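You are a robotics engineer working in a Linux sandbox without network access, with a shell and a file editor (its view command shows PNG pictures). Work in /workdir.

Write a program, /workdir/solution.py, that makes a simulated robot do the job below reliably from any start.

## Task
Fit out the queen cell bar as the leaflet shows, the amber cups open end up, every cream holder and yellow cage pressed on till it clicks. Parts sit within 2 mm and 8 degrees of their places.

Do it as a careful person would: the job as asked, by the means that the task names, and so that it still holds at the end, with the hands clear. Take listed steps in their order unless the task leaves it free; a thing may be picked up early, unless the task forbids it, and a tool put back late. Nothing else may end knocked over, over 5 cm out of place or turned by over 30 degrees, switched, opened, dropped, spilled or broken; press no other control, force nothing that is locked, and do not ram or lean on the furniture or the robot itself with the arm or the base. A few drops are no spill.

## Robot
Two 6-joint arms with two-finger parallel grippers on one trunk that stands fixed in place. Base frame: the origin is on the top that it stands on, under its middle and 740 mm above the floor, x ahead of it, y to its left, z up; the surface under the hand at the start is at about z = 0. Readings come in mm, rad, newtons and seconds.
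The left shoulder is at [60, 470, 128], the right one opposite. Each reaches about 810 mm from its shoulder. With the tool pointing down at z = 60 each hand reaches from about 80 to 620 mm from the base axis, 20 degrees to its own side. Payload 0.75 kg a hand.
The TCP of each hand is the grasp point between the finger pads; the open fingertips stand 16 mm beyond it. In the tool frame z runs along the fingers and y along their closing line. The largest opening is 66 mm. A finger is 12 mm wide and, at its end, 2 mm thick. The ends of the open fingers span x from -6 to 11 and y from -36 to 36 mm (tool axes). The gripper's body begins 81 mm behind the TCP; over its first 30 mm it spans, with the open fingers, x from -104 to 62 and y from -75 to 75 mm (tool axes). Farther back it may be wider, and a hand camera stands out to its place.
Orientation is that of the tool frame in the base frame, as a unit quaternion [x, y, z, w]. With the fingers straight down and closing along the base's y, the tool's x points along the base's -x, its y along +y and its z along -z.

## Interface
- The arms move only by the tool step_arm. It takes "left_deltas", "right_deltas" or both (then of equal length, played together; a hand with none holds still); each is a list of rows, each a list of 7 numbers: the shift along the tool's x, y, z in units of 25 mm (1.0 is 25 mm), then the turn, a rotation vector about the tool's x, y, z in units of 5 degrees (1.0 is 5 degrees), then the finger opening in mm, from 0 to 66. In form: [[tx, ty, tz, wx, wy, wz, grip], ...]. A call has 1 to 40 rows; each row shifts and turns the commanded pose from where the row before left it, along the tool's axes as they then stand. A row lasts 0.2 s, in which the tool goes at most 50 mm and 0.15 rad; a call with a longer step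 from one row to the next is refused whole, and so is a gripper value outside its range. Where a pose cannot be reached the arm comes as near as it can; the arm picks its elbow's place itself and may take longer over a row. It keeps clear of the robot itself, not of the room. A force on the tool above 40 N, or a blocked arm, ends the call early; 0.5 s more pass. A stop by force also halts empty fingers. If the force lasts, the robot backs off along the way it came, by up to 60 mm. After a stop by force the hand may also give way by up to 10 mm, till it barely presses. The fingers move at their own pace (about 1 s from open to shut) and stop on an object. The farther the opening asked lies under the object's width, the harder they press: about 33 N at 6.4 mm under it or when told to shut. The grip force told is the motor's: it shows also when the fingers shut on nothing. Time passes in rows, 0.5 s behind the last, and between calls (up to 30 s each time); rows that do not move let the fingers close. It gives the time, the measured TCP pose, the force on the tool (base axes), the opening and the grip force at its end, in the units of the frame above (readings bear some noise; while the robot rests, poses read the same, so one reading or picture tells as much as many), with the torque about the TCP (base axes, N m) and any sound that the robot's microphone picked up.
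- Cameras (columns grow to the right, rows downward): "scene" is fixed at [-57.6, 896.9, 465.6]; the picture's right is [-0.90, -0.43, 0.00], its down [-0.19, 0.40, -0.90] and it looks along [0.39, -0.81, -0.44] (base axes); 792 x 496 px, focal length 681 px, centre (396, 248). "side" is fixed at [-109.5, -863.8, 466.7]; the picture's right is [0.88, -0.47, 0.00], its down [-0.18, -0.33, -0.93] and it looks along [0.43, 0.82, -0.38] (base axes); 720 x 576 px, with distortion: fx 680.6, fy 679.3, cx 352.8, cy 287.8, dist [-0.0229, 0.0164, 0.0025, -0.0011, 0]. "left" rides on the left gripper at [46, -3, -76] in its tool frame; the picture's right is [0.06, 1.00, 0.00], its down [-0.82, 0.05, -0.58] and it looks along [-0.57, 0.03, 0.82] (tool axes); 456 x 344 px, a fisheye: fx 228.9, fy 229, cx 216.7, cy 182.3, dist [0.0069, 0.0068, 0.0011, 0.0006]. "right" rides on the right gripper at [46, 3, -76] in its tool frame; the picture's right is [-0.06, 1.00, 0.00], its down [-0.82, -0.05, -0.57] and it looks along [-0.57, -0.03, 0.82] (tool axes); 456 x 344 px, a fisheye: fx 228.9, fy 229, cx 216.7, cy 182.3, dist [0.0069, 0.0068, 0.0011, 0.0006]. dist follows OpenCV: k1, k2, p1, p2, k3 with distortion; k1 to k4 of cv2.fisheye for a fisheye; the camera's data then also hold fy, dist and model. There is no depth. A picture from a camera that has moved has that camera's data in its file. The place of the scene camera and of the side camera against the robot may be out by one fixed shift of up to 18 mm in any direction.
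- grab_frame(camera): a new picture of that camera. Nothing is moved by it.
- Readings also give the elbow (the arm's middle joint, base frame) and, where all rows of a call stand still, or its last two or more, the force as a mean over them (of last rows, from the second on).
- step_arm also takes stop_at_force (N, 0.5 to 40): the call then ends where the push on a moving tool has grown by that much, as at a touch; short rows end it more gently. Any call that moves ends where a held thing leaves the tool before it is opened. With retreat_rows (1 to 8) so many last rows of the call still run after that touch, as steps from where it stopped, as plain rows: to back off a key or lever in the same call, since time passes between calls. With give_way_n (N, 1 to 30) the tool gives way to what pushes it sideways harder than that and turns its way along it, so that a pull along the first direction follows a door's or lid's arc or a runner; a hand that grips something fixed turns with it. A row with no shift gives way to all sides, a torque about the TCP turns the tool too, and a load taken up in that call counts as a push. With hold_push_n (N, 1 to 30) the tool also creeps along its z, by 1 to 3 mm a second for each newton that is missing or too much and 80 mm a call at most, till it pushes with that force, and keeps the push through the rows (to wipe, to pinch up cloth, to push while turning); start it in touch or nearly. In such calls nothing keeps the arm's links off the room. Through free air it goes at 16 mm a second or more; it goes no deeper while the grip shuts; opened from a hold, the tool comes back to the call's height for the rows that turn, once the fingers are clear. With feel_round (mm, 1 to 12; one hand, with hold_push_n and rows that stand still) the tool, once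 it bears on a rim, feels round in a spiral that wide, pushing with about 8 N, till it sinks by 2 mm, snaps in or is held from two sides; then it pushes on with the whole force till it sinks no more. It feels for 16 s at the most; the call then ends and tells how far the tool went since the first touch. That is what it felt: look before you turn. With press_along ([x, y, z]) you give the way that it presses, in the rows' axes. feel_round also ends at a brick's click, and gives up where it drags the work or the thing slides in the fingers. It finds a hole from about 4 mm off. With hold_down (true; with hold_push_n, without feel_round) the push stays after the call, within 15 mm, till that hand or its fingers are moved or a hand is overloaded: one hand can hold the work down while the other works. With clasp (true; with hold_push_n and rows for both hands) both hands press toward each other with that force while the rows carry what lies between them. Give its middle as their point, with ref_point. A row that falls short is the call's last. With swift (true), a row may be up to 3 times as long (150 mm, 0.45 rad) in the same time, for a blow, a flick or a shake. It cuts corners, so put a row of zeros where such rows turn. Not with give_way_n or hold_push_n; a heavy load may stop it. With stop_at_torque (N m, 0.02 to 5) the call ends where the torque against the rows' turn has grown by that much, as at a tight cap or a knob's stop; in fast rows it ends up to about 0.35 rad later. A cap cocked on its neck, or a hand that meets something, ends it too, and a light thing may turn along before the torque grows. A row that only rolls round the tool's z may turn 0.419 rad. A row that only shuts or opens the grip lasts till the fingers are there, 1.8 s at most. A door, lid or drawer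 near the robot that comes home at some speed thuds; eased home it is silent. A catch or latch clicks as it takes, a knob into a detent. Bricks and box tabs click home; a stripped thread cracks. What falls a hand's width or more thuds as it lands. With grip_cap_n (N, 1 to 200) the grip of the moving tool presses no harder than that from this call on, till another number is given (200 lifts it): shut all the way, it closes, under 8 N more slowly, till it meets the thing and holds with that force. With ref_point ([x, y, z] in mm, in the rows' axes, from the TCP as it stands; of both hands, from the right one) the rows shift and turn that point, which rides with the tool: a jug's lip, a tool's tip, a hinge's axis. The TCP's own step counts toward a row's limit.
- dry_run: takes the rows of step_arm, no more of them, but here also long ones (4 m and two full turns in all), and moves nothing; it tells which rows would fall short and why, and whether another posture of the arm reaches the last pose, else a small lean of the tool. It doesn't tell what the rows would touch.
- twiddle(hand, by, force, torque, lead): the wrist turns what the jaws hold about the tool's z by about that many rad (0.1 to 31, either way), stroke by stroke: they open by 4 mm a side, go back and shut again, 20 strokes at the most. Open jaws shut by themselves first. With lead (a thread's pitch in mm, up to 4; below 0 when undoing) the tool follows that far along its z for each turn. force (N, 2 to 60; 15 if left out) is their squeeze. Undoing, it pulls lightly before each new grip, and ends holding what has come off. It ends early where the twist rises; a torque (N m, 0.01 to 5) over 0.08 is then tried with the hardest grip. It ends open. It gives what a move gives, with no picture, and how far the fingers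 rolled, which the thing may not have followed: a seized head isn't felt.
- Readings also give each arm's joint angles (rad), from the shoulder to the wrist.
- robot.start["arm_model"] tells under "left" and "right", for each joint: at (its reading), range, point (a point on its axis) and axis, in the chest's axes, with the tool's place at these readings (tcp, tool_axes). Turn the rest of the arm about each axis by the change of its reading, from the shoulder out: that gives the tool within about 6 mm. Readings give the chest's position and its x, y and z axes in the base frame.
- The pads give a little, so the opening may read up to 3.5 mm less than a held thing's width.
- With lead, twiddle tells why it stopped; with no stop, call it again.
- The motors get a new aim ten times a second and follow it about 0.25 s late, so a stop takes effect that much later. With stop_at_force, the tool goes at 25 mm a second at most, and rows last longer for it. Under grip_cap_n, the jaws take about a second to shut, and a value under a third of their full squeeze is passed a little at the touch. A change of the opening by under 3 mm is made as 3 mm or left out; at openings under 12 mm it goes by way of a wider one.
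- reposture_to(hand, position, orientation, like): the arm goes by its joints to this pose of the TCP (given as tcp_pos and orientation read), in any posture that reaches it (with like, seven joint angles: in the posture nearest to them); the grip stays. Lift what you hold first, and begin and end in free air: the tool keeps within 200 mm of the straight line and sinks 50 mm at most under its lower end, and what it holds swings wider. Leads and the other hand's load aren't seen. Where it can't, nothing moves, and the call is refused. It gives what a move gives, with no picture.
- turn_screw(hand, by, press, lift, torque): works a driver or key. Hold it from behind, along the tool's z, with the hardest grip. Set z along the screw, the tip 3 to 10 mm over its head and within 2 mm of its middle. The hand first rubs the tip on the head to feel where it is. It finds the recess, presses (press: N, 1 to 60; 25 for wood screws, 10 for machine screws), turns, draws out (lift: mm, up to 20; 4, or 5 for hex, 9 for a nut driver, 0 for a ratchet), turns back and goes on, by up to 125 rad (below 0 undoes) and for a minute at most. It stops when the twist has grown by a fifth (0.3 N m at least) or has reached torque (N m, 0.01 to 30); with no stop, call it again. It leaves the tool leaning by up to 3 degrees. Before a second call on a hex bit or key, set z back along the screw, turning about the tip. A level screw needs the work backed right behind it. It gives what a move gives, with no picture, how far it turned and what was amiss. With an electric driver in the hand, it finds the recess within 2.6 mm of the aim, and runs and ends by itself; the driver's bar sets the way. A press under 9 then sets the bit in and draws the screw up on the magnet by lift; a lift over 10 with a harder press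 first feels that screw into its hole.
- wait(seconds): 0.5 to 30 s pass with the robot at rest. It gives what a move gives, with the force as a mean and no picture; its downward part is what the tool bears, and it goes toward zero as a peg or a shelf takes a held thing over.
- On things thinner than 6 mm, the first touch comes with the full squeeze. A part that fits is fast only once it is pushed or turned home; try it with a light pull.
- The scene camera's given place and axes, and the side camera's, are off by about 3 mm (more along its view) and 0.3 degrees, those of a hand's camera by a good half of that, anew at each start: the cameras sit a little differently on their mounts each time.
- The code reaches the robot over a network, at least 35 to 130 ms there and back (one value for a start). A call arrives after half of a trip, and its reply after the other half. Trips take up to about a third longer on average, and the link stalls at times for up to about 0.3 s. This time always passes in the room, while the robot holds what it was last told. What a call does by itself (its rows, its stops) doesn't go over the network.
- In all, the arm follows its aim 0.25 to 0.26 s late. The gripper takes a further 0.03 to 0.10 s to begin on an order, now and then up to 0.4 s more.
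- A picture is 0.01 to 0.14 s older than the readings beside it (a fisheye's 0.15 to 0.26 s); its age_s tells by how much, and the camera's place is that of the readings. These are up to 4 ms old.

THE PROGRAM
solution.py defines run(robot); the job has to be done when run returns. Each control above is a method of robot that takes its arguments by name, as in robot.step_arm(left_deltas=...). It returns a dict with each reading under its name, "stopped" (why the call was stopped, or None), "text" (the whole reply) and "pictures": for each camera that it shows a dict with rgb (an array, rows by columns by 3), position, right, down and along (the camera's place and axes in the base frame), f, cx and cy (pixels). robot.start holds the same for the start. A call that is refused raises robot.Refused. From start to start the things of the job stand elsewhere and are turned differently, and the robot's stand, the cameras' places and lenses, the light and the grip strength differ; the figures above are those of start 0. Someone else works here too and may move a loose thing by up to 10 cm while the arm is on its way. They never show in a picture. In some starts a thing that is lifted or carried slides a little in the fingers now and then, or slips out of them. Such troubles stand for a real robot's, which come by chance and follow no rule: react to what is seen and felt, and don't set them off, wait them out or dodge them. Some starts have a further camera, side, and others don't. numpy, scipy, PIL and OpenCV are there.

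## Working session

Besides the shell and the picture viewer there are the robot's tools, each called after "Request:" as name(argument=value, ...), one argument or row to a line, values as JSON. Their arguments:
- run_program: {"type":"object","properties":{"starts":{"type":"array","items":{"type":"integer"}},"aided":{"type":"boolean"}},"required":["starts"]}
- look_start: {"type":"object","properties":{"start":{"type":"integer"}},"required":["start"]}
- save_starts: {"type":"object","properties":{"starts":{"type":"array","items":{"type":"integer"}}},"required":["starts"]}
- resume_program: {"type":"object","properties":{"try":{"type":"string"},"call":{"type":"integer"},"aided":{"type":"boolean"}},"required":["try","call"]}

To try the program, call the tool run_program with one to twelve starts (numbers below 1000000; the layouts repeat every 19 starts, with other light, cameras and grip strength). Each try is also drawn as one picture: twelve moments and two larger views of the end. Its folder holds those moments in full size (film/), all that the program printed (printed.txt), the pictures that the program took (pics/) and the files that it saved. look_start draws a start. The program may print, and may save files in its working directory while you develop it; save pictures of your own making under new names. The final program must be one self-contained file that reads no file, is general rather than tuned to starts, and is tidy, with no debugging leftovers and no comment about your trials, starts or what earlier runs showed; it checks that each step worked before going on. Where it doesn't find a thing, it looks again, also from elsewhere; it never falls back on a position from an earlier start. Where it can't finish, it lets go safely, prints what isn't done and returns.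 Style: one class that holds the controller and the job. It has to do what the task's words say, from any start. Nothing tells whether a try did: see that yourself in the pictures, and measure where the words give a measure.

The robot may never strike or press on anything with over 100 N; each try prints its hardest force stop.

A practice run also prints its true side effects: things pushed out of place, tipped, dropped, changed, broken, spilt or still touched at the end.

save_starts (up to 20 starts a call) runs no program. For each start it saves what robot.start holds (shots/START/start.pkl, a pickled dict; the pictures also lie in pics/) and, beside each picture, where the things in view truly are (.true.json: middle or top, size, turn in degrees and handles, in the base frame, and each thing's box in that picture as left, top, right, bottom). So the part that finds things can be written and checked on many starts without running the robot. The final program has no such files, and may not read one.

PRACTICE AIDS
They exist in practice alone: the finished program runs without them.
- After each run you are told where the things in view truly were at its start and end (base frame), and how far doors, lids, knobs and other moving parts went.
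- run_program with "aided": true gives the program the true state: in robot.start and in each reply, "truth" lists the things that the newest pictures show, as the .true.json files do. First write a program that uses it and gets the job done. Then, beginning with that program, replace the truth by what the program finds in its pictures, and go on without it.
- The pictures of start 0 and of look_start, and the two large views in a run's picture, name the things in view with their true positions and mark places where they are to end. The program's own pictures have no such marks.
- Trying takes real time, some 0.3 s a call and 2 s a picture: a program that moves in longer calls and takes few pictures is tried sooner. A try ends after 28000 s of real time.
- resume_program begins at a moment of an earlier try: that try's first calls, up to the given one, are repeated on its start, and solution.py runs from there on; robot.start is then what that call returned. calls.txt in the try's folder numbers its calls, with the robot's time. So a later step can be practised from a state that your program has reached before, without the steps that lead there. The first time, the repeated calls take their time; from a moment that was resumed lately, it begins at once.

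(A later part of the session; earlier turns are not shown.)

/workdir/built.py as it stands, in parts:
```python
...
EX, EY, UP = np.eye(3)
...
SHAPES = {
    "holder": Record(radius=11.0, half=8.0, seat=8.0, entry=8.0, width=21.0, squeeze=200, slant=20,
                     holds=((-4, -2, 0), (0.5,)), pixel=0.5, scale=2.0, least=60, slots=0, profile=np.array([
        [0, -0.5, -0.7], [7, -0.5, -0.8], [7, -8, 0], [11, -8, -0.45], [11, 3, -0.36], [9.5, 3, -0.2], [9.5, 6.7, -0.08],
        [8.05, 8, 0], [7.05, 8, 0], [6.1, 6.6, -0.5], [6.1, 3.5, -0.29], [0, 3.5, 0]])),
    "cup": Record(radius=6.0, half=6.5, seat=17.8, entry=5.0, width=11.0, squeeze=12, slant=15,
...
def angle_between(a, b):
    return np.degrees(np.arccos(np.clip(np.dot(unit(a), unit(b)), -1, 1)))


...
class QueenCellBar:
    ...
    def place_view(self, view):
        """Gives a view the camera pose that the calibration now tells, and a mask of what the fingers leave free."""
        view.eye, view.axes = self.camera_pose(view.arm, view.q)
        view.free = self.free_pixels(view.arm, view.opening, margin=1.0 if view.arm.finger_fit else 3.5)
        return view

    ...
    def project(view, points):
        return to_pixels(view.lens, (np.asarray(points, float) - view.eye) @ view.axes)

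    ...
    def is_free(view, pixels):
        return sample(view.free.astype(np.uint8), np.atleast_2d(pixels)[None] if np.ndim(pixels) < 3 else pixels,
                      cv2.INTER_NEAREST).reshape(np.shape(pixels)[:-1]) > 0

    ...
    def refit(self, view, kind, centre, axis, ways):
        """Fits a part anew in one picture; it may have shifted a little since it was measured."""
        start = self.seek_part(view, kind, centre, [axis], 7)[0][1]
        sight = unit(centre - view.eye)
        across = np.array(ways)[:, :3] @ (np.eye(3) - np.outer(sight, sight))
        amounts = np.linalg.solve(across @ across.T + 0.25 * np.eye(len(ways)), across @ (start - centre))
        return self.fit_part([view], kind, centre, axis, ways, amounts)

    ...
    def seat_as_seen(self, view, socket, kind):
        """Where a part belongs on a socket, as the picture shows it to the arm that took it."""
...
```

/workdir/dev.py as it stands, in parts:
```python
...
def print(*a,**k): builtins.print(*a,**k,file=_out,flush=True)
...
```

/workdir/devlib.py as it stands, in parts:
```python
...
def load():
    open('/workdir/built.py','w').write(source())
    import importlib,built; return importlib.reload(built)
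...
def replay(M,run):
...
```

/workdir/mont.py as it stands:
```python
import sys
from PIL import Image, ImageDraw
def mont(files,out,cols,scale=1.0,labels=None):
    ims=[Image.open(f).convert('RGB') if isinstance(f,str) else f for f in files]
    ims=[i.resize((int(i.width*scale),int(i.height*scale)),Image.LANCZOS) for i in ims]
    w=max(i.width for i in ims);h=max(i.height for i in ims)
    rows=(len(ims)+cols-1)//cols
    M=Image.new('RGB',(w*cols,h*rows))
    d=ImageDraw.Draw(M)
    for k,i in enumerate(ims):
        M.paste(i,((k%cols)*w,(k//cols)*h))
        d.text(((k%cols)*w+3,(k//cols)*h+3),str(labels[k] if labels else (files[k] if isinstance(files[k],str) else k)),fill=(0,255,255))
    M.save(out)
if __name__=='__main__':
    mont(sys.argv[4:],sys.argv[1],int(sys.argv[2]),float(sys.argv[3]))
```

```bash
cd /workdir && cat src/80_handle.py src/90_job.py; cat dev.py mk.py devlib.py sv.py
```

```text
    # ------------------------------------------------------------------ handling a part

    def examine(self, part, arms):
        """Measures a part from close by: from above, then aslant till it is plain which way it lies."""
        shape, views, fit = SHAPES[part.kind], [], part

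        def cost(stance):
            if not views:
                return stance.cost + 0.05 * stance.distance + 0.02 * abs(stance.pitch) + stance.arm.parked
            apart = min(angle_between(stance.sight, fit.centre - view.eye) for view in views)
            return (stance.cost + 0.05 * stance.distance + 0.3 * abs(apart - 42)
                    - 12 * abs(stance.sight[:2] @ fit.axis[:2]))

        for _ in range(4):
            stances = self.vantages(arms, fit.centre, (150, 180, 230), (-15, -30, -45, 25) if views else (0, -20, 15, -40))
            if not stances:
                raise Setback(f"a {part.kind} cannot be looked at")
            stance = min(stances, key=cost)
            arms, stance.arm.grip = [stance.arm], 66.0
            self.travel(stance.arm, stance.q)
            views.append(self.look(stance.arm))
            if len(views) == 1:
                fit = self.spot_part(views[0], part)
                continue
            fit = self.identify(views, fit)
            if fit.score < shape.least:
                raise Setback(f"no {part.kind} is where one seemed to be")
            if fit.lead > 40 + 0.04 * fit.score:
                break
        known = min((each for each in self.parts if each.kind == part.kind),
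                    key=lambda each: np.linalg.norm(each.centre - fit.centre))
        vars(known).update(vars(self.put_to_rest(fit)), seen_by=arms[0])
        return known

    def refit(self, view, kind, centre, axis, ways):
        """Fits a part anew in one picture; it may have shifted a little since it was measured."""
        start = self.seek_part(view, kind, centre, [axis], 7)[0][1]
        sight = unit(centre - view.eye)
        across = np.array(ways)[:, :3] @ (np.eye(3) - np.outer(sight, sight))
        amounts = np.linalg.solve(across @ across.T + 0.25 * np.eye(len(ways)), across @ (start - centre))
        return self.fit_part([view], kind, centre, axis, ways, amounts)

    def check_grip(self, arm):
        if abs(self.opening(arm) - SHAPES[arm.held.kind].width) > 3.5:
            kind, arm.held = arm.held.kind, None
            raise Setback(f"the {kind} is not in the fingers")

    def measure_held(self, arm, held, across, along, swing):
        """Finds how the part sits in the fingers, given how far (mm, rad) it may be from an earlier estimate."""
        view = self.look(arm)
        self.check_grip(arm)
        place, axes = self.pose(arm, view.q)
        x, y, z = axes.T
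        lever = axes @ (held.centre - FINGERTIP + 5 * UP)
        ways = [[*x * across, 0, 0, 0], [*y * 0.5, 0, 0, 0], [*z * along, 0, 0, 0], [*np.cross(y, lever) * swing, *y * swing]]
        fit = self.refit(view, held.kind, place + axes @ held.centre, axes @ held.axis, ways)
        arm.held = Record(kind=held.kind, centre=(fit.centre - place) @ axes, axis=fit.axis @ axes)
        self.note("held", arm, held, fit)
        return view

    def lower(self, arm, place, axes, gap, tip=FINGERTIP):
        """Lines the tool up some way over a pose, then goes straight down to it."""
        self.glide(arm, place + gap * UP, axes)
        self.settle(arm, place + gap * UP, axes, tip, 0.7, 2.0, tries=6)
        self.glide(arm, place + UP, axes, step=5)
        self.settle(arm, place, axes, tip, 1.0, 0.8, tries=3)

    def rise(self, arm, height):
        self.glide(arm, self.pose(arm)[0] + height * UP)

    def pick(self, part, grasp):
        """Takes hold of a part, after a last look at it from between the fingers."""
        arm, shape = grasp.arm, SHAPES[part.kind]
        arm.grip = grasp.opening
        self.travel(arm, grasp.above)
        ways = [[4, 0, 0, 0, 0, 0], [0, 4, 0, 0, 0, 0], [0, 0, 0, 0, 0, 0.1]]
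        fit = self.refit(self.look(arm), part.kind, part.centre + part.lift * UP, part.axis, ways)
        self.note("pregrasp", arm, part, fit)
        if fit.score < shape.least / 6:
            raise Setback(f"the {part.kind} is no longer there")
        swing = about(UP, bearing(fit.axis) - bearing(part.axis) if abs(part.axis[2]) < 0.7 else 0)
        self.lower(arm, fit.centre + swing @ (grasp.place - part.centre), swing @ grasp.axes, grasp.rise - 16)
        held = self.as_held(fit, *self.pose(arm))
        self.set_grip(arm, 0, grip_cap_n=shape.squeeze)
        self.parts = [each for each in self.parts if each is not part]
        arm.held = held
        self.check_grip(arm)
        self.rise(arm, grasp.rise)
        self.measure_held(arm, held, 2.5, 1.0, 0.05)

    def release(self, arm, opening, height):
        self.set_grip(arm, opening)
        arm.held = None
        self.rise(arm, height)

    def set_down(self, arm, landing, lift):
        """Puts the held part on a spot of the table."""
        self.travel(arm, landing.above)
        self.measure_held(arm, arm.held, 1.5, 1.5, 0.08)
        place, axes = self.setting_pose(arm.held, landing.target + lift * UP, landing.heading, landing.tilt, False)
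        self.lower(arm, place, axes, 8)
        self.parts.append(self.as_set_down(arm.held, *self.pose(arm)))
        self.note("down", arm, arm.held, self.parts[-1])
        self.release(arm, landing.opening, landing.rise)

    def seat_as_seen(self, view, socket, kind):
        """Where a part belongs on a socket, as the picture shows it to the arm that took it."""
        clear = Record(**vars(view))
        if view.arm.held:
            place, axes = self.pose(view.arm, view.q)
            outline = cv2.convexHull(self.project(view, place + outline_of(view.arm.held) @ axes.T).astype(np.int32))
            covered = cv2.fillConvexPoly(np.zeros(view.free.shape, np.uint8), outline, 1)
            clear.free = view.free & ~ndimage.binary_dilation(covered, iterations=4)
        fit = self.fit_jig(clear, self.jig, (2.0, 0.01), 5)
        self.note("jig", view.arm, view, fit)
        if fit is None:
            return self.seat(socket, kind)
        return view.eye + view.axes @ fit.axes.T @ ([0, socket.y, PLATE_TOP + SHAPES[kind].seat] - fit.eye)

    def line_up(self, arm, landing, held):
        """Brings the held part just over its socket, by sight. Gives the pose that seats it, and the part's foot."""
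        shape = SHAPES[held.kind]
        for attempt in range(5):
            view = self.measure_held(arm, held, 0.7, 3.0, 0.05)
            seat = self.seat_as_seen(view, landing.socket, held.kind)
            place, axes = self.setting_pose(arm.held, seat, landing.heading, 0, True)
            foot = arm.held.centre - shape.half * arm.held.axis
            here, here_axes = self.pose(arm)
            gap = here + here_axes @ foot - place - axes @ foot
            self.note("gap", arm, seat, gap)
            if np.linalg.norm(gap[:2]) < 0.6 and gap[2] < shape.entry + 6 and attempt:
                break
            self.glide(arm, place + (shape.entry + 3.5) * UP, axes, step=5)
            self.settle(arm, place + (shape.entry + 3.5) * UP, axes, foot)
        return place, axes, foot

    def press(self, arm, place, axes, foot, force):
        """Pushes straight down with a force that grows step by step, then takes the load off again."""
        bias, goal = arm.bias.copy(), place + axes @ foot
        for push in np.arange(0, force + 1, 3):
            here, here_axes, points, joint_axes = self.chain(arm, arm.q + self.joint_errors(arm, arm.q))
            point = here + here_axes @ foot
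            q = self.solve(arm, np.r_[goal[:2], point[2] - 1] - axes @ foot, axes)
            lead = JOINT_YIELD * (np.cross(joint_axes, point - points) @ UP) * -push / 1000
            play = 0.7 * self.slack(arm, q) * np.clip((q - arm.q) / 1e-3, -1, 1)
            self.send(arm, [q + self.sag(arm, q) + bias + lead + play], rest=2)
            self.note("press", arm, push, self.pose(arm)[0] + self.pose(arm)[1] @ foot - goal)
            if self.reply[f"{arm.hand}_ft_force"][2] > 31:
                break
        self.send(arm, [arm.q + self.sag(arm, arm.q) + bias], rest=1)
        arm.bias = bias

    def put_on(self, arm, landing):
        """Fits the held part on its socket."""
        held, shape = arm.held, SHAPES[arm.held.kind]
        self.travel(arm, landing.above)
        for _ in range(3):
            place, axes, foot = self.line_up(arm, landing, held)
            clicks = self.clicks
            if held.kind == "cup":
                self.glide(arm, place, axes, step=2)
                self.note("press", arm, 0, self.pose(arm)[0] - place)
                break
            self.glide(arm, place + 6 * UP, axes, step=2)
            self.press(arm, place, axes, foot, 33)
            if self.clicks > clicks:
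                break
            self.rise(arm, shape.entry + 8)
        else:
            raise Setback(f"a {held.kind} does not click home")
        self.release(arm, landing.opening, APPROACH + shape.half / 2)
        landing.socket.stack.append(held.kind)
        self.note("seated", arm, landing.socket, self.look(arm))

    # ------------------------------------------------------------------ the job

    def open_sockets(self, kind):
        return [socket for socket in self.sockets if len(socket.stack) == KINDS.index(kind)]

    def misses_near(self, part):
        return sum(kind == part.kind and np.linalg.norm((place - part.centre)[:2]) < 15 for kind, place in self.misses)

    def survey(self, views, margin=2.0):
        """Finds anew what stands on the table."""
        for view in views:
            self.place_view(view)
        self.seek_fixtures(views, margin)
        self.parts = []
        for part in self.seek_parts(views):
            wanted = sum(part.kind not in socket.stack for socket in self.sockets)
            if sum(each.kind == part.kind and not self.misses_near(each) for each in self.parts) < wanted:
                self.parts.append(part)

    def prepare(self):
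        """Finds the jig, calibrates both arms on it and surveys the table."""
        self.get_ready()
        for shift in (0, -50, 50):
            views = self.overview(shift)
            self.jig = self.seek_jig(views)
            if self.jig is not None:
                break
        else:
            raise Setback("the jig was not found")
        self.seek_table(views)
        self.survey(views, margin=15.0)
        for arm in reversed(self.arms.values()):
            if not self.calibrate_arm(arm):
                raise Setback(f"the {arm.hand} arm could not be calibrated")

    def move_one(self, part):
        """Takes a part to a socket, or to a spot from which it can get there."""
        arms = list(self.arms.values())
        part = self.examine(part, arms)
        grasp, landing = self.choose_move(part, self.open_sockets(part.kind), arms)
        if grasp.arm is not part.seen_by:
            part = self.examine(part, [grasp.arm])
            grasp, landing = self.choose_move(part, self.open_sockets(part.kind), [grasp.arm])
        self.note("move", grasp.arm, part, (grasp, landing))
        self.pick(part, grasp)
        if landing.socket:
            self.put_on(grasp.arm, landing)
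        else:
            near = np.linalg.norm(landing.target - part.centre) < 150
            self.set_down(grasp.arm, landing, part.lift if near else 0.0)

    def recover(self):
        """Frees the hands after a setback, without dropping anything."""
        for arm in self.arms.values():
            if arm.parked:
                continue
            if arm.held and abs(self.opening(arm) - SHAPES[arm.held.kind].width) > 3.5:
                arm.held = None
            if not arm.held:
                self.set_grip(arm, max(self.opening(arm), 30))
            if self.pose(arm)[0][2] < 170:
                self.rise(arm, 45)
            self.reposture(arm, arm.q)
            if arm.held:
                part = self.as_set_down(arm.held, *self.pose(arm))
                lean = lean_of(arm.held)
                landing = self.spot_landing(arm, arm.held, 90 * round(lean / 90), self.spots(part, self.sockets), self.obstacles())
                self.set_down(arm, landing, 0.0)

    def fit_all(self, kind):
        """Fits parts of one kind till each socket has one."""
        stale = True
        for _ in range(30):
            if not self.open_sockets(kind):
                return
            part = None
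            try:
                if stale:
                    self.recover()
                    self.survey(self.overview())
                    stale = False
                part = min((part for part in self.parts if part.kind == kind),
                           key=lambda part: (self.misses_near(part), -part.score), default=None)
                if part is None:
                    raise Setback(f"no {kind} is to be seen")
                self.move_one(part)
            except Setback as setback:
                print(f"Looking again: {setback}.")
                stale = True
                if part:
                    self.misses.append((kind, part.centre))

    def work(self):
        self.prepare()
        for kind in KINDS:
            self.fit_all(kind)
        for arm in self.arms.values():
            self.park(arm)


# ---------------- dev helpers
import pickle, time, sys, traceback, builtins, copy
np.set_printoptions(precision=1,suppress=True,linewidth=200)
_out=open('out.txt','w')
def print(*a,**k): builtins.print(*a,**k,file=_out,flush=True)
KN={'cream cup holder':'holder','amber cell cup':'cup','yellow roller cage':'cage'}
class Spy:
    def __init__(s,robot):
        s.r=robot; s.start=robot.start
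        if 'arm_model' not in s.start: s.start={**pickle.load(open('/workdir/shots/0/start.pkl','rb')),**s.start}
        s.Refused=robot.Refused; s.n=0; s.truth=robot.start.get('truth') or []; s.t=0
    def __getattr__(s,name):
        f=getattr(s.r,name)
        def g(**k):
            rep=f(**k); s.n+=1
            if name=='grab_frame' and 'truth' in rep: s.truth=rep['truth']
            if 't' in rep: s.t=rep['t']
            for l in rep['text'].split('\n'):
                if not l.startswith(('left','right','chest','t:','taken','picture','truth','stops so')) and name!='grab_frame': print('      >>',s.n,l)
            return rep
        return g
class Dev(QueenCellBar):
    def __init__(s,robot):
        super().__init__(Spy(robot)); s.views=[]; s.snaps={}; s.presses=[]
    def look(s,arm,*a,**k):
        v=super().look(arm,*a,**k); v.index=len(s.views)
        s.views.append(dict(hand=arm.hand,q=v.q,image=v.image.astype(np.uint8),opening=v.opening,call=s.robot.n,truth=s.robot.truth,
                            cal=arm.calibration.copy(),jig=None if s.jig is None else s.jig.copy(),tag=sys._getframe(1).f_code.co_name,
                            held=copy.deepcopy(arm.held),stacks=[list(k.stack) for k in s.sockets],notes=[]))
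        return v
    def dump(s):
        pickle.dump(dict(views=s.views,start={k:v for k,v in s.robot.start.items()},snaps=s.snaps,fixtures=s.fixtures,
            lens={h:vars(a.lens) for h,a in s.arms.items() if a.lens},cal={h:a.calibration for h,a in s.arms.items()},jig=s.jig),open('log.pkl','wb'))
    def snap(s):
        s.snaps[s.robot.n]=pickle.dumps({k:v for k,v in vars(s).items() if k not in ('robot','views','snaps','jig_sightings')})
    def true(s,kind,c):
        T=[t for t in s.robot.truth if KN.get(t['name'])==kind]
        if not T: return ''
        t=min(T,key=lambda t:np.linalg.norm(np.array(t['centre'])-c))
        return 'T%s t%d d%s'%(np.array(t['centre']).astype(int),t['tilt'],c-t['centre'])
    def head(s): return '[%d v%d]'%(s.robot.n,len(s.views)-1)
    def move_one(s,part):
        s.snap(); print('\n#',s.head(),'t=%.0f'%s.robot.t,part.kind,part.centre,'%.2f'%part.score); super().move_one(part)
    def survey(s,views,*a,**k):
        super().survey(views,*a,**k); print(s.head(),'survey',list(s.fixtures),' '.join('%s%d,%d(%.2f)'%(p.kind[:2],*p.centre[:2],p.score) for p in s.parts))
    def calibrate_arm(s,arm):
        n=len(s.jig_sightings); ok=super().calibrate_arm(arm)
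        print(s.head(),'cal',arm.hand,np.degrees(arm.calibration[:6]),arm.calibration[6:10]*1e3,arm.calibration[10:13],np.degrees(arm.calibration[13:]),np.array([f.misfit for f in s.jig_sightings[n:]]).round().astype(int),s.jig*[1,1,57.3]); return ok
    def identify(s,views,part):
        f=super().identify(views,part); s.views[-1]['notes'].append(('fit',copy.deepcopy(f)))
        print(s.head(),'ident',views[0].arm.hand,f.centre,'tilt %.0f az %.0f sc %.0f lead %.0f fill %.2f'%(angle_between(f.axis,UP),bearing(f.axis),f.score,f.lead,f.fill),s.true(f.kind,f.centre)); return f
    def note(s,what,arm,a,b):
        h=s.head()
        if what!='press' and s.presses: print('   press',' '.join(s.presses)); s.presses=[]
        if what=='move':
            g,l=b; print(h,'move',arm.hand,'lift %.1f'%a.lift,'h%.0f p%.0f op%d c%.1f lean %.0f ->'%(bearing(g.axes[:,1])-90,np.degrees(np.arctan2(-g.axes[2,0],-g.axes[2,2])),g.opening,g.cost,lean_of(g.held)),
                'S%d'%l.socket.y if l.socket else l.target[:2],'h%d tilt %d c%.1f'%(l.heading,l.tilt,l.cost))
        elif what=='pregrasp':
            s.views[-1]['notes'].append(('fit',copy.deepcopy(b))); print(h,'pregrasp shift',b.centre-a.centre-a.lift*UP,'sc %.0f fill %.2f'%(b.score,b.fill),s.true(b.kind,b.centre))
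        elif what=='held':
            s.views[-1]['notes'].append(('fit',copy.deepcopy(b)))
            print(h,'held',arm.held.centre,'d',arm.held.centre-a.centre,'lean %.1f/%.1f op %.1f sc %.0f fill %.2f'%(lean_of(arm.held),lean_of(a),s.opening(arm),b.score,b.fill),s.true(b.kind,b.centre))
        elif what=='jig':
            if b is None: print(h,'jig NOFIT')
            else: s.jn='n%d sh%.2f'%(b.count,b.share)
        elif what=='gap': print(h,'   gap',b,'seat',a,getattr(s,'jn','')); s.jn=''
        elif what=='press': s.presses.append('%d:%.1f,%.1f,%.1f/%.0f%s'%(a,*b,s.reply[arm.hand+'_ft_force'][2],'!' if 'heard' in s.reply['text'] else ''))
        elif what=='down': print(h,'down',b.centre,b.axis)
        elif what=='seated': print(h,'SEATED',a.stack[-1],a.y,s.true(a.stack[-1],s.seat(a,a.stack[-1])))
        else: print(h,what,a,b)
RESUME=None
def run(robot):
    d=Dev(robot); t0=time.time()
    try:
        if RESUME:
            L=pickle.load(open(f'/workdir/runs/{RESUME[0]}/log.pkl','rb')); vars(d).update(pickle.loads(L['snaps'][RESUME[1]])); d.robot.n=RESUME[1]; d.prepare=lambda:None
        d.work()
    except Exception: print(traceback.format_exc())
    finally:
        print('END calls',d.robot.n,'views',len(d.views),'t %.0f'%d.robot.t,'real %.0f cpu %.0f'%(time.time()-t0,time.process_time()),[len(k.stack) for k in d.sockets]); d.dump()
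import sys
from devlib import source
d=open('/workdir/dev.py').read()
if len(sys.argv)>2: d=d.replace('RESUME=None',f'RESUME=({sys.argv[1]!r},{sys.argv[2]})')
s=source()
if '\ndef run(robot)' in s: s=s[:s.index('\ndef run(robot)')]
open('/workdir/solution.py','w').write(s+d)
import pickle, glob, sys, time, os, numpy as np
np.set_printoptions(precision=2,suppress=True,linewidth=200)
def source(): return ''.join(open(f).read() for f in sorted(glob.glob('/workdir/src/*.py')))
def load():
    open('/workdir/built.py','w').write(source())
    import importlib,built; return importlib.reload(built)
class Fake:
    def __init__(s,start): s.start=start
from types import SimpleNamespace as Record
from PIL import Image, ImageDraw
from mont import mont
def replay(M,run):
    L=pickle.load(open(f'/workdir/runs/{run}/log.pkl','rb'))
    if int(run[:3])<=21: M.LINK_FLEX=np.array([0.0, 0.5, 2.5, 4.0, 4.0, 0.0]) * 1e-3
    J=M.QueenCellBar(Fake(L['start']))
    for h,a in J.arms.items():
        if h in L['lens']: a.lens=Record(**L['lens'][h])
        a.calibration=L['cal'][h].copy(); a.finger_fit=Record(x=a.calibration[10:].copy(),information=np.diag([25,25,25,1e7,1e7,1e7]))
    J.jig=L['jig']
    V=[]
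    for e in L['views']:
        a=J.arms[e['hand']]
        v=Record(arm=a,lens=a.lens,q=e['q'],image=e['image'].astype(np.float32),opening=e['opening'],e=e)
        V.append(J.place_view(v)); v.tones=J.tones(v)
    return J,V,L
def pil(v): return Image.fromarray(np.clip(v.image,0,255).astype(np.uint8))
from devlib import *
run=sys.argv[1]; L=pickle.load(open(glob.glob(f'runs/{run}*/log.pkl')[0],'rb'))
idx=eval(sys.argv[2]) if len(sys.argv)>2 else range(len(L['views']))
idx=[i for i in idx if i<len(L['views'])]
cols=int(sys.argv[3]) if len(sys.argv)>3 else 4; sc=float(sys.argv[4]) if len(sys.argv)>4 else .8
box=eval(sys.argv[5]) if len(sys.argv)>5 else None
ims=[Image.fromarray(L['views'][i]['image']) for i in idx]
if box: ims=[i.crop(box) for i in ims]
print(len(L['views']))
mont(ims,'v/a.png',cols,sc,[f"{i} c{L['views'][i]['call']} {L['views'][i]['tag']}" for i in idx])
```

```bash
cd /workdir && ls runs | tail -8; ls runs/023_start0 | head -20; grep -n "" runs/023_start0/out.txt | sed -n '60,150p' | cut -c1-220
```

```text
021_start10
021_start14
021_start16
021_start5
021_start8
021_start9
022_start0
023_start0
calls.txt
film
film.png
log.pkl
out.txt
pics
printed.txt
solution.py
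60:[382 v80] held [ 1.7 -0.2 12.5] d [-0.6 -0.2 -0.1] lean 3.8/-0.5 op 20.7 sc 22 fill 0.27 T[415 -69  41] t0 d[0.6 2.1 2.1]
61:[385 v81] held [ 2.2 -0.2 11.5] d [ 0.5  0.1 -1. ] lean 1.1/3.8 op 20.7 sc 102 fill 0.30 T[303 -76  72] t1 d[1.  3.8 1.9]
62:[385 v81]    gap [ 2.   0.1 31.4] seat [301.3 -71.7  42.3] n120 sh0.78
63:[393 v82] held [ 2.9 -0.1 11.7] d [ 1.2  0.1 -0.8] lean -3.7/3.8 op 20.7 sc 293 fill 0.45 T[301 -76  52] t2 d[1.7 3.5 2.5]
64:[393 v82]    gap [ 1.1  0.1 11.3] seat [301.9 -71.8  42.7] n99 sh0.73
65:[398 v83] held [ 2.7 -0.2 11.4] d [ 0.9  0.1 -1.1] lean -1.7/3.8 op 20.7 sc 164 fill 0.31 T[300 -76  52] t4 d[1.9 3.5 2.7]
66:[398 v83]    gap [ 0.4 -0.2 11.5] seat [300.6 -71.8  42.6] n93 sh0.70
67:      >> 405 heard: snap
68:   press 0:0.9,0.7,7.4/0 3:0.7,0.4,6.5/6 6:0.8,0.4,6.3/6 9:0.8,0.6,5.9/9 12:0.7,0.6,4.5/12 15:0.4,0.4,1.3/16! 18:0.4,0.3,1.2/20 21:0.5,0.3,1.2/22 24:0.5,0.3,0.3/25 27:0.7,0.2,-1.2/26 30:0.5,0.5,-1.8/34
69:[415 v84] SEATED holder -75.0 T[300 -75  42] t0 d[ 2.5  3.4 -0.3]
70:[452 v94] survey ['white', 'green', 'brown'] ca447,-405(0.59) ca279,-354(0.52) ca423,-3(0.52) ca378,-462(0.48) cu528,318(0.28) cu282,330(0.26) cu270,258(0.23) cu243,216(0.22)
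71:
72:# [452 v94] t=720 cup [528. 318.  10.] 0.28
73:[459 v96] ident left [528.  319.3   7. ] tilt 2 az -24 sc 546 lead 243 fill 0.53 T[529 314   7] t0 d[-1.   5.3  0. ]
74:[459 v96] move left lift 0.5 h-100 p-0 op27 c0.2 lean 0 -> S75 h-180 tilt 0 c0.3
75:[462 v97] pregrasp shift [-0.2 -0.5  0. ] sc 290 fill 0.61 T[529 314   7] t0 d[-1.2  4.7  0. ]
76:[469 v98] held [ 3.6  0.  16.6] d [ 1.   0.  -0.6] lean -1.9/0.2 op 11.2 sc 179 fill 0.48 T[526 316  32] t0 d[-1.9  4.  -1. ]
77:[472 v99] held [ 3.9  0.3 16.2] d [ 0.3  0.3 -0.4] lean -1.2/-1.9 op 11.2 sc 271 fill 0.49 T[300  75  85] t1 d[ 1.   3.2 -0.8]
78:[472 v99]    gap [ 1.4 -1.2 33. ] seat [301.4  78.5  51.6] n161 sh0.81
79:[476 v100] held [ 3.4  0.3 16.5] d [-0.3  0.2 -0.1] lean 1.1/-1.9 op 11.2 sc 174 fill 0.37 T[299  76  61] t1 d[ 0.5  3.7 -1.1]
80:[476 v100]    gap [-0.9  0.4  8.3] seat [301.6  78.4  51.6] n144 sh0.87
81:[487 v101] held [ 3.4  0.3 16.8] d [-0.3  0.2  0.2] lean 0.6/-1.9 op 11.2 sc 209 fill 0.43 T[299  76  61] t2 d[ 1.   3.6 -1. ]
82:[487 v101]    gap [-0.2  0.2  8.3] seat [301.8  78.6  51.9] n138 sh0.93
83:   press 0:0.5,0.1,1.7/1
84:[492 v102] SEATED cup 75.0 T[300  75  51] t0 d[2.2 3.4 0.5]
85:
86:# [492 v102] t=775 cup [282. 330.  10.] 0.26
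87:[498 v104] ident left [278.7 329.3  12.3] tilt 0 az -73 sc 688 lead 354 fill 0.67 T[280 326  12] t0 d[-1.3  3.3  0.3]
88:[498 v104] move left lift 0.8 h-140 p-0 op27 c0.3 lean 0 -> S25 h-180 tilt 0 c0.7
89:[501 v105] pregrasp shift [-0.4 -0.1  0. ] sc 296 fill 0.55 T[280 326  12] t0 d[-1.6  3.2  0.3]
90:[508 v106] held [ 4.2  0.3 17.8] d [ 1.4  0.3 -0.4] lean -0.3/0.1 op 11.0 sc 222 fill 0.62 T[277 330  39] t1 d[-1.8  2.  -0.6]
91:[511 v107] held [ 4.2  0.2 18.2] d [-0.  -0.   0.4] lean -1.1/-0.3 op 11.0 sc 257 fill 0.47 T[300  25  84] t1 d[ 1.1  3.5 -1.1]
92:[511 v107]    gap [ 1.  -0.5 31.6] seat [301.8  28.4  51.4] n182 sh0.77
93:[522 v108] held [ 3.8  0.2 17.7] d [-0.4 -0.  -0.2] lean 4.5/-0.3 op 11.0 sc 171 fill 0.37 T[299  26  62] t0 d[ 0.6  3.8 -0.8]
94:[522 v108]    gap [-0.8 -0.1 10. ] seat [301.5  28.7  51.3] n154 sh0.77
95:[526 v109] held [ 4.   0.4 17.6] d [-0.2  0.1 -0.2] lean 5.3/-0.3 op 11.0 sc 175 fill 0.39 T[299  26  60] t5 d[0.9 3.2 0.1]
96:[526 v109]    gap [-0.2  0.2  8.4] seat [301.5  28.4  51.8] n110 sh0.62
97:   press 0:0.4,0.1,2.7/4
98:[531 v110] SEATED cup 25.0 T[300  25  51] t0 d[2.3 3.4 0.5]
99:
100:# [531 v110] t=821 cup [270. 258.  10.] 0.23
101:[537 v112] ident left [266.6 258.5  12.4] tilt 1 az -164 sc 699 lead 381 fill 0.66 T[267 255  12] t0 d[-0.4  3.5  0.4]
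102:[537 v112] move left lift 0.9 h-120 p-0 op27 c0.3 lean 0 -> S-25 h-180 tilt 0 c0.8
103:[540 v113] pregrasp shift [-0.3 -0.6  0. ] sc 284 fill 0.54 T[267 255  12] t0 d[-0.7  2.9  0.4]
104:[550 v114] held [ 3.1  0.1 17.8] d [0.9 0.1 0.5] lean -1.0/0.3 op 11.0 sc 258 fill 0.65 T[265 256  38] t1 d[-0.5  2.3  0.6]
105:[553 v115] held [ 3.4  0.3 17.3] d [ 0.3  0.2 -0.6] lean 0.9/-1.0 op 11.0 sc 240 fill 0.47 T[300 -25  84] t1 d[2.4 2.9 1.2]
106:[553 v115]    gap [ 1.7 -0.6 34. ] seat [302.2 -21.9  51.3] n174 sh0.75
107:[565 v116] held [ 2.8  0.3 17.2] d [-0.3  0.2 -0.6] lean 5.9/-1.0 op 11.0 sc 162 fill 0.39 T[298 -24  59] t1 d[2.  3.2 0.5]
108:[565 v116]    gap [-1.2 -0.   8.4] seat [302.2 -21.5  51.2] n130 sh0.74
109:[574 v117] held [ 2.9  0.4 17.6] d [-0.2  0.3 -0.2] lean 3.3/-1.0 op 11.0 sc 201 fill 0.42 T[298 -24  60] t6 d[ 2.5  3.4 -0.2]
110:[574 v117]    gap [ 0.4 -0.4  8.6] seat [302.  -21.4  51.3] n111 sh0.62
111:   press 0:-0.8,0.4,4.9/3
112:[579 v118] SEATED cup -25.0 T[301 -25  53] t37 d[ 1.4  3.4 -1.5]
113:
114:# [579 v118] t=877 cup [243. 216.  10.] 0.22
115:[585 v120] ident left [240.3 215.   12.4] tilt 1 az 87 sc 639 lead 379 fill 0.45 T[240 212  12] t0 d[0.3 3.  0.4]
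116:[585 v120] move left lift 0.9 h-180 p-15 op27 c1.0 lean 15 -> S-75 h160 tilt 0 c1.6
117:[588 v121] pregrasp shift [-0.4  0.3  0. ] sc 396 fill 0.79 T[240 212  12] t0 d[-0.1  3.3  0.4]
118:[598 v122] held [ 2.2  0.1 16.8] d [ 1.6  0.1 -0.7] lean 18.2/15.1 op 11.2 sc 284 fill 0.72 T[239 216  36] t0 d[-0.5  2.8  0.5]
119:[601 v123] held [ 1.7  0.1 17.4] d [-0.5 -0.1  0.6] lean 20.5/18.2 op 11.2 sc 169 fill 0.37 T[300 -75  86] t0 d[ 2.7  3.2 -0.6]
120:[601 v123]    gap [ 0.5 -0.8 34.1] seat [302.5 -71.3  51.5] n84 sh0.74
121:[614 v124] held [ 1.6  0.1 17.5] d [-0.6 -0.   0.7] lean 19.9/18.2 op 11.2 sc 187 fill 0.37 T[299 -75  61] t6 d[ 2.2  3.7 -1.2]
122:[614 v124]    gap [-0.6 -0.9  8.8] seat [302.8 -71.2  51.2] n69 sh0.70
123:[620 v125] held [ 1.8  0.1 17.5] d [-0.4 -0.   0.7] lean 18.6/18.2 op 11.2 sc 164 fill 0.34 T[300 -75  60] t5 d[ 2.1  4.2 -0.8]
124:[620 v125] jig NOFIT
125:[620 v125]    gap [ 0.6 -0.1  8.1] seat [302.5 -71.6  51.5] 
126:[623 v126] held [ 2.2  0.2 16.5] d [-0.1  0.1 -0.2] lean 18.3/18.2 op 11.2 sc 137 fill 0.31 T[299 -75  60] t4 d[2.8 4.  0.5]
127:[623 v126]    gap [ 0.2 -0.5  9.8] seat [302.7 -71.2  51.1] n67 sh0.66
128:   press 0:0.4,-1.1,2.3/2
129:[628 v127] SEATED cup -75.0 T[300 -75  51] t0 d[2.5 3.4 0.5]
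130:[665 v137] survey ['white', 'green', 'brown'] ca447,-405(0.60) ca279,-354(0.53) ca378,-459(0.50) ca426,-3(0.50)
131:
132:# [665 v137] t=990 cage [ 447. -405.   10.] 0.60
133:[671 v139] ident right [ 444.5 -406.5   14.7] tilt 90 az -126 sc 3216 lead 807 fill 0.28 T[ 443 -408   12] t90 d[1.5 1.5 2.7]
134:[671 v139] move right lift 3.0 h-126 p-25 op37 c2.3 lean -65 -> [ 507. -372.] h-80 tilt 0 c3.8
135:[674 v140] pregrasp shift [-0.  -0.5  0. ] sc 1645 fill 0.45 T[ 443 -408   12] t90 d[1.5 1.  2.7]
136:[682 v141] held [12.1 -0.3 15.9] d [-0.5 -0.3  1. ] lean -64.7/-63.9 op 21.3 sc 1608 fill 0.33 T[ 442 -409   48] t90 d[0.8 2.5 2.5]
137:[686 v142] held [11.9 -0.2 16.4] d [-0.1  0.   0.5] lean -65.9/-64.7 op 21.3 sc 1739 fill 0.24 T[ 507 -374   81] t1 d[1.7 1.2 3.8]
138:[691 v142] down [ 507.2 -372.1   34. ] [0. 0. 1.]
139:
140:# [693 v142] t=1048 cage [ 507.2 -372.1   34. ] 1.00
141:[699 v144] ident right [ 507.9 -371.8   36.7] tilt 1 az 153 sc 1390 lead 518 fill 0.18 T[ 506 -374   34] t0 d[1.9 2.2 2.7]
142:[699 v144] move right lift 2.7 h-80 p-0 op37 c0.3 lean 0 -> S-75 h0 tilt 0 c0.4
143:[702 v145] pregrasp shift [-0.4 -1.1  0. ] sc 614 fill 0.55 T[ 506 -374   34] t0 d[1.5 1.1 2.7]
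144:[710 v146] held [ 2.7 -0.4 28.3] d [-0.5 -0.4  0.1] lean 0.5/-0.1 op 21.3 sc 954 fill 0.64 T[ 506 -373   77] t1 d[1.3 1.  2.5]
145:[713 v147] held [ 3.1 -0.3 28.1] d [ 0.5  0.  -0.2] lean -0.5/0.5 op 21.3 sc 797 fill 0.19 T[297 -75 108] t1 d[ 2.4  3.7 -0.5]
146:[713 v147]    gap [-3.5 -0.4 28.3] seat [302.6 -71.1  79.2] n184 sh0.84
147:[726 v148] held [ 3.  -0.3 28.3] d [ 0.3  0.  -0.1] lean -0.4/0.5 op 21.3 sc 813 fill 0.20 T[301 -75  95] t1 d[ 2.2  3.8 -0.2]
148:[726 v148]    gap [ 0.9 -0.8 15. ] seat [302.6 -71.2  79.4] n161 sh0.81
149:[737 v149] held [ 3.  -0.3 28. ] d [ 0.3  0.1 -0.4] lean 0.1/0.5 op 21.3 sc 763 fill 0.19 T[300 -75  96] t1 d[ 2.5  3.3 -0.3]
150:[737 v149]    gap [ 0.2 -0.3 16.3] seat [302.9 -71.2  79.2] n163 sh0.81
```

View /workdir/start0/pics/000_scene.png

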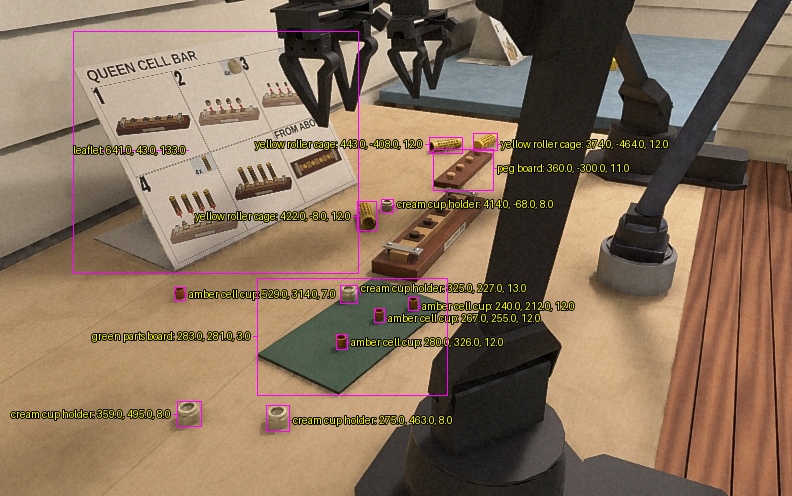

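```bash
cd /workdir && python3 sv.py 023 '[101,102,109,110,117,118,126,127,84,83,150,151]' 4 1.0
```

```text
196
```

View /workdir/v/a.png

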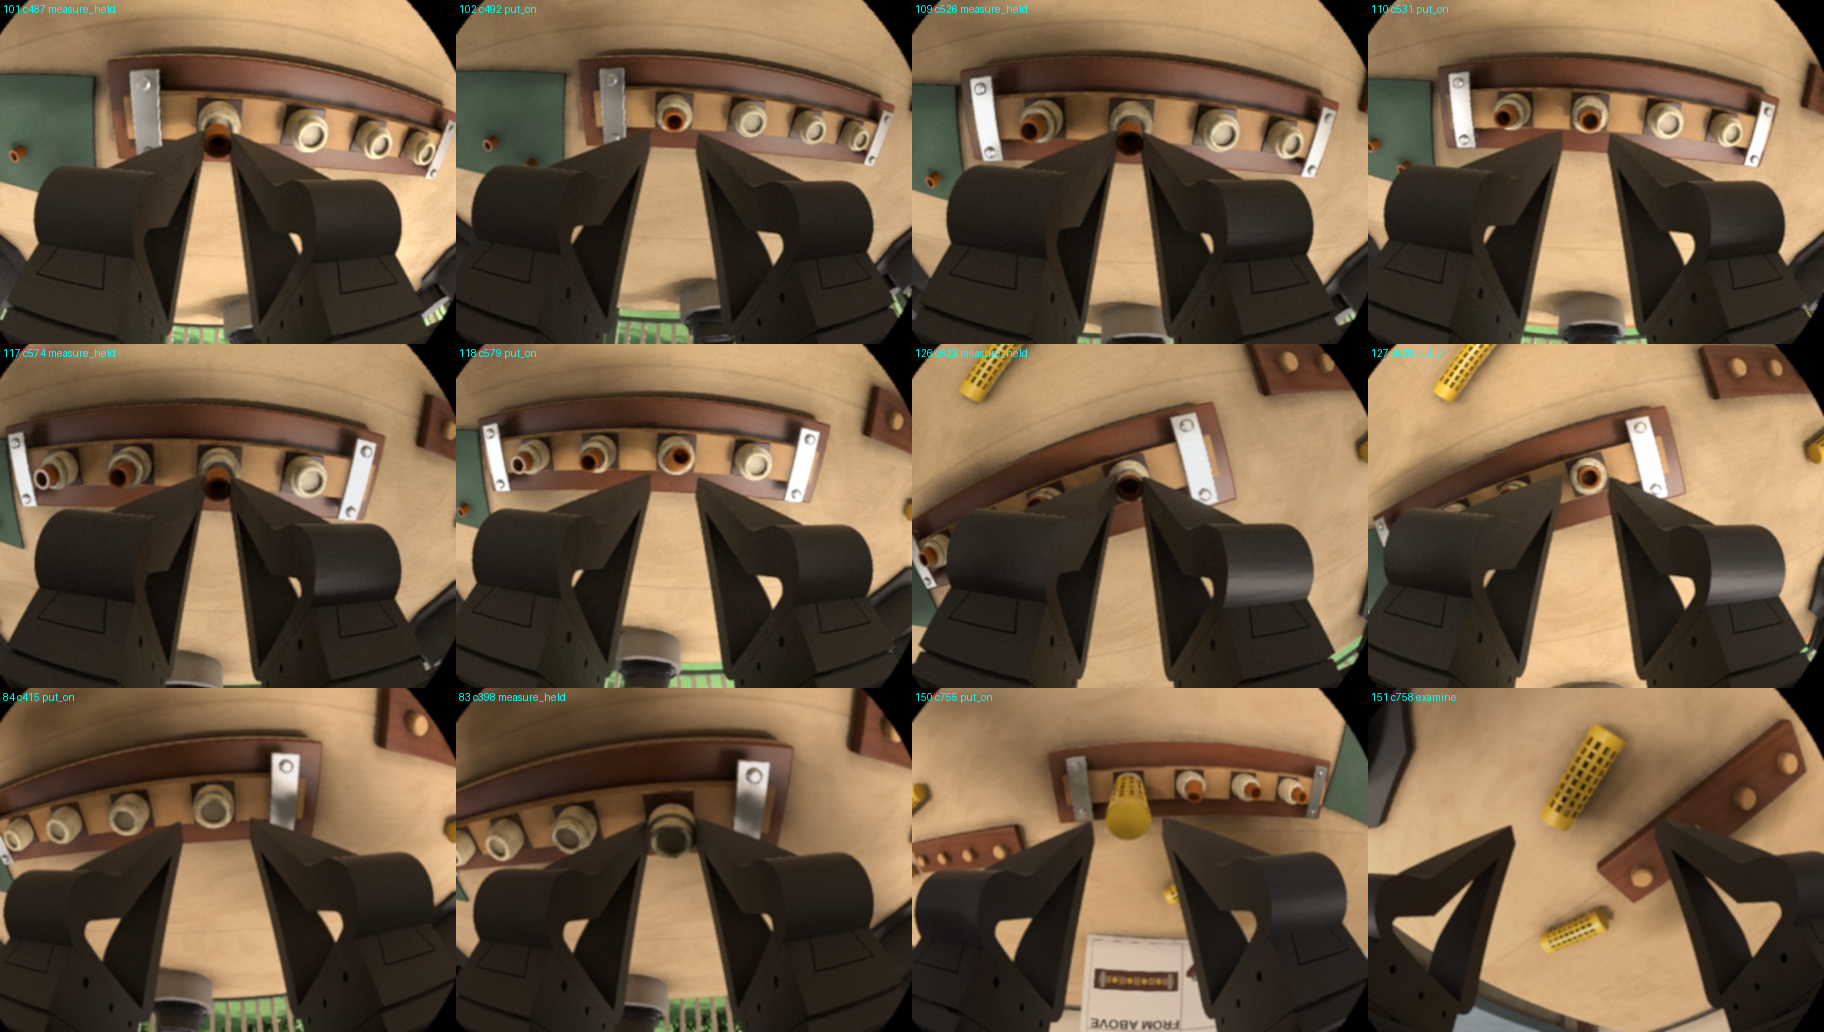

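```bash
cd /workdir && cat > t14.py <<'E'
from devlib import *
M=load(); from built import *
J,V,L=replay(M,'023_start0')
for i,v in enumerate(V):
    if v.e['tag']!='put_on': continue
    v.arm.calibration=v.e['cal']; J.jig=v.e['jig']; J.place_view(v); v.arm.held=None
    for k,st in zip(J.sockets,v.e['stacks']): k.stack=list(st)
    J.note=lambda *a:None
    out=[]
    for k in J.sockets:
        if not k.stack: continue
        kind=k.stack[-1]
        seat=J.seat_as_seen(v,k,kind)
        if not J.is_free(v,J.project(v,seat))[0]: continue
        sh=SHAPES[kind]; foot=seat-sh.half*UP
        ways=[[1,0,0,0,0,0],[0,1,0,0,0,0],[0,0,1,0,0,0],[*np.cross(EX,UP*sh.half)*.3,.3,0,0],[*np.cross(EY,UP*sh.half)*.3,0,.3,0]]
        f=J.refit(v,kind,seat,UP,ways)
        top=f.centre+f.axis*sh.half-seat-sh.half*UP
        out.append('%s%d d%.0f t%.0f top%.1f sc%.0f'%(kind[:2],k.y,np.linalg.norm(seat-v.eye),angle_between(f.axis,UP),np.linalg.norm(top),f.score))
    print(i,' | '.join(out))
E
python3 t14.py
```

```text
Traceback (most recent call last):
  File "/workdir/t14.py", line 14, in <module>
    if not J.is_free(v,J.project(v,seat))[0]: continue
           ~~~~~~~~~~~~~~~~~~~~~~~~~~~~~~^^^
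IndexError: invalid index to scalar variable.
```

```bash
cd /workdir && sed -i 's/J.project(v,seat))\[0\]/J.project(v,seat))/' t14.py && python3 t14.py
```

```text
58 ho75 d126 t1 top0.5 sc321
66 ho25 d129 t3 top0.9 sc223 | ho75 d137 t2 top0.9 sc251
74 ho-25 d128 t4 top0.2 sc268 | ho25 d139 t1 top1.1 sc258 | ho75 d164 t3 top1.6 sc259
84 ho-75 d127 t3 top0.8 sc304 | ho-25 d138 t3 top2.1 sc281 | ho25 d165 t4 top2.6 sc133 | ho75 d200 t7 top3.5 sc82
102 ho-75 d213 t3 top1.5 sc154 | ho-25 d180 t5 top2.1 sc54 | ho25 d157 t4 top1.7 sc82 | cu75 d138 t2 top0.4 sc346
110 ho-75 d179 t5 top2.7 sc62 | ho-25 d155 t5 top2.4 sc128 | cu25 d135 t3 top0.3 sc281 | cu75 d143 t1 top0.4 sc325
118 ho-75 d152 t6 top2.4 sc76 | cu-25 d133 t36 top4.6 sc225 | cu25 d141 t3 top0.5 sc371 | cu75 d164 t5 top0.6 sc228
127 cu-75 d133 t1 top1.4 sc243
150 ca-75 d148 t2 top2.8 sc788 | cu-25 d181 t31 top4.8 sc209 | cu25 d200 t8 top0.7 sc231 | cu75 d228 t14 top1.7 sc194
164 ca-75 d151 t1 top1.7 sc922 | ca-25 d141 t1 top1.6 sc1044 | cu25 d174 t5 top1.6 sc192 | cu75 d193 t7 top0.5 sc238
176 ca-75 d173 t1 top1.0 sc1431 | ca-25 d148 t1 top1.4 sc928 | ca25 d138 t1 top1.1 sc1089 | cu75 d170 t4 top0.9 sc179
195 ca-75 d214 t0 top0.3 sc915 | ca-25 d181 t1 top2.1 sc807 | ca25 d158 t1 top0.9 sc616 | ca75 d148 t0 top1.0 sc913
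```

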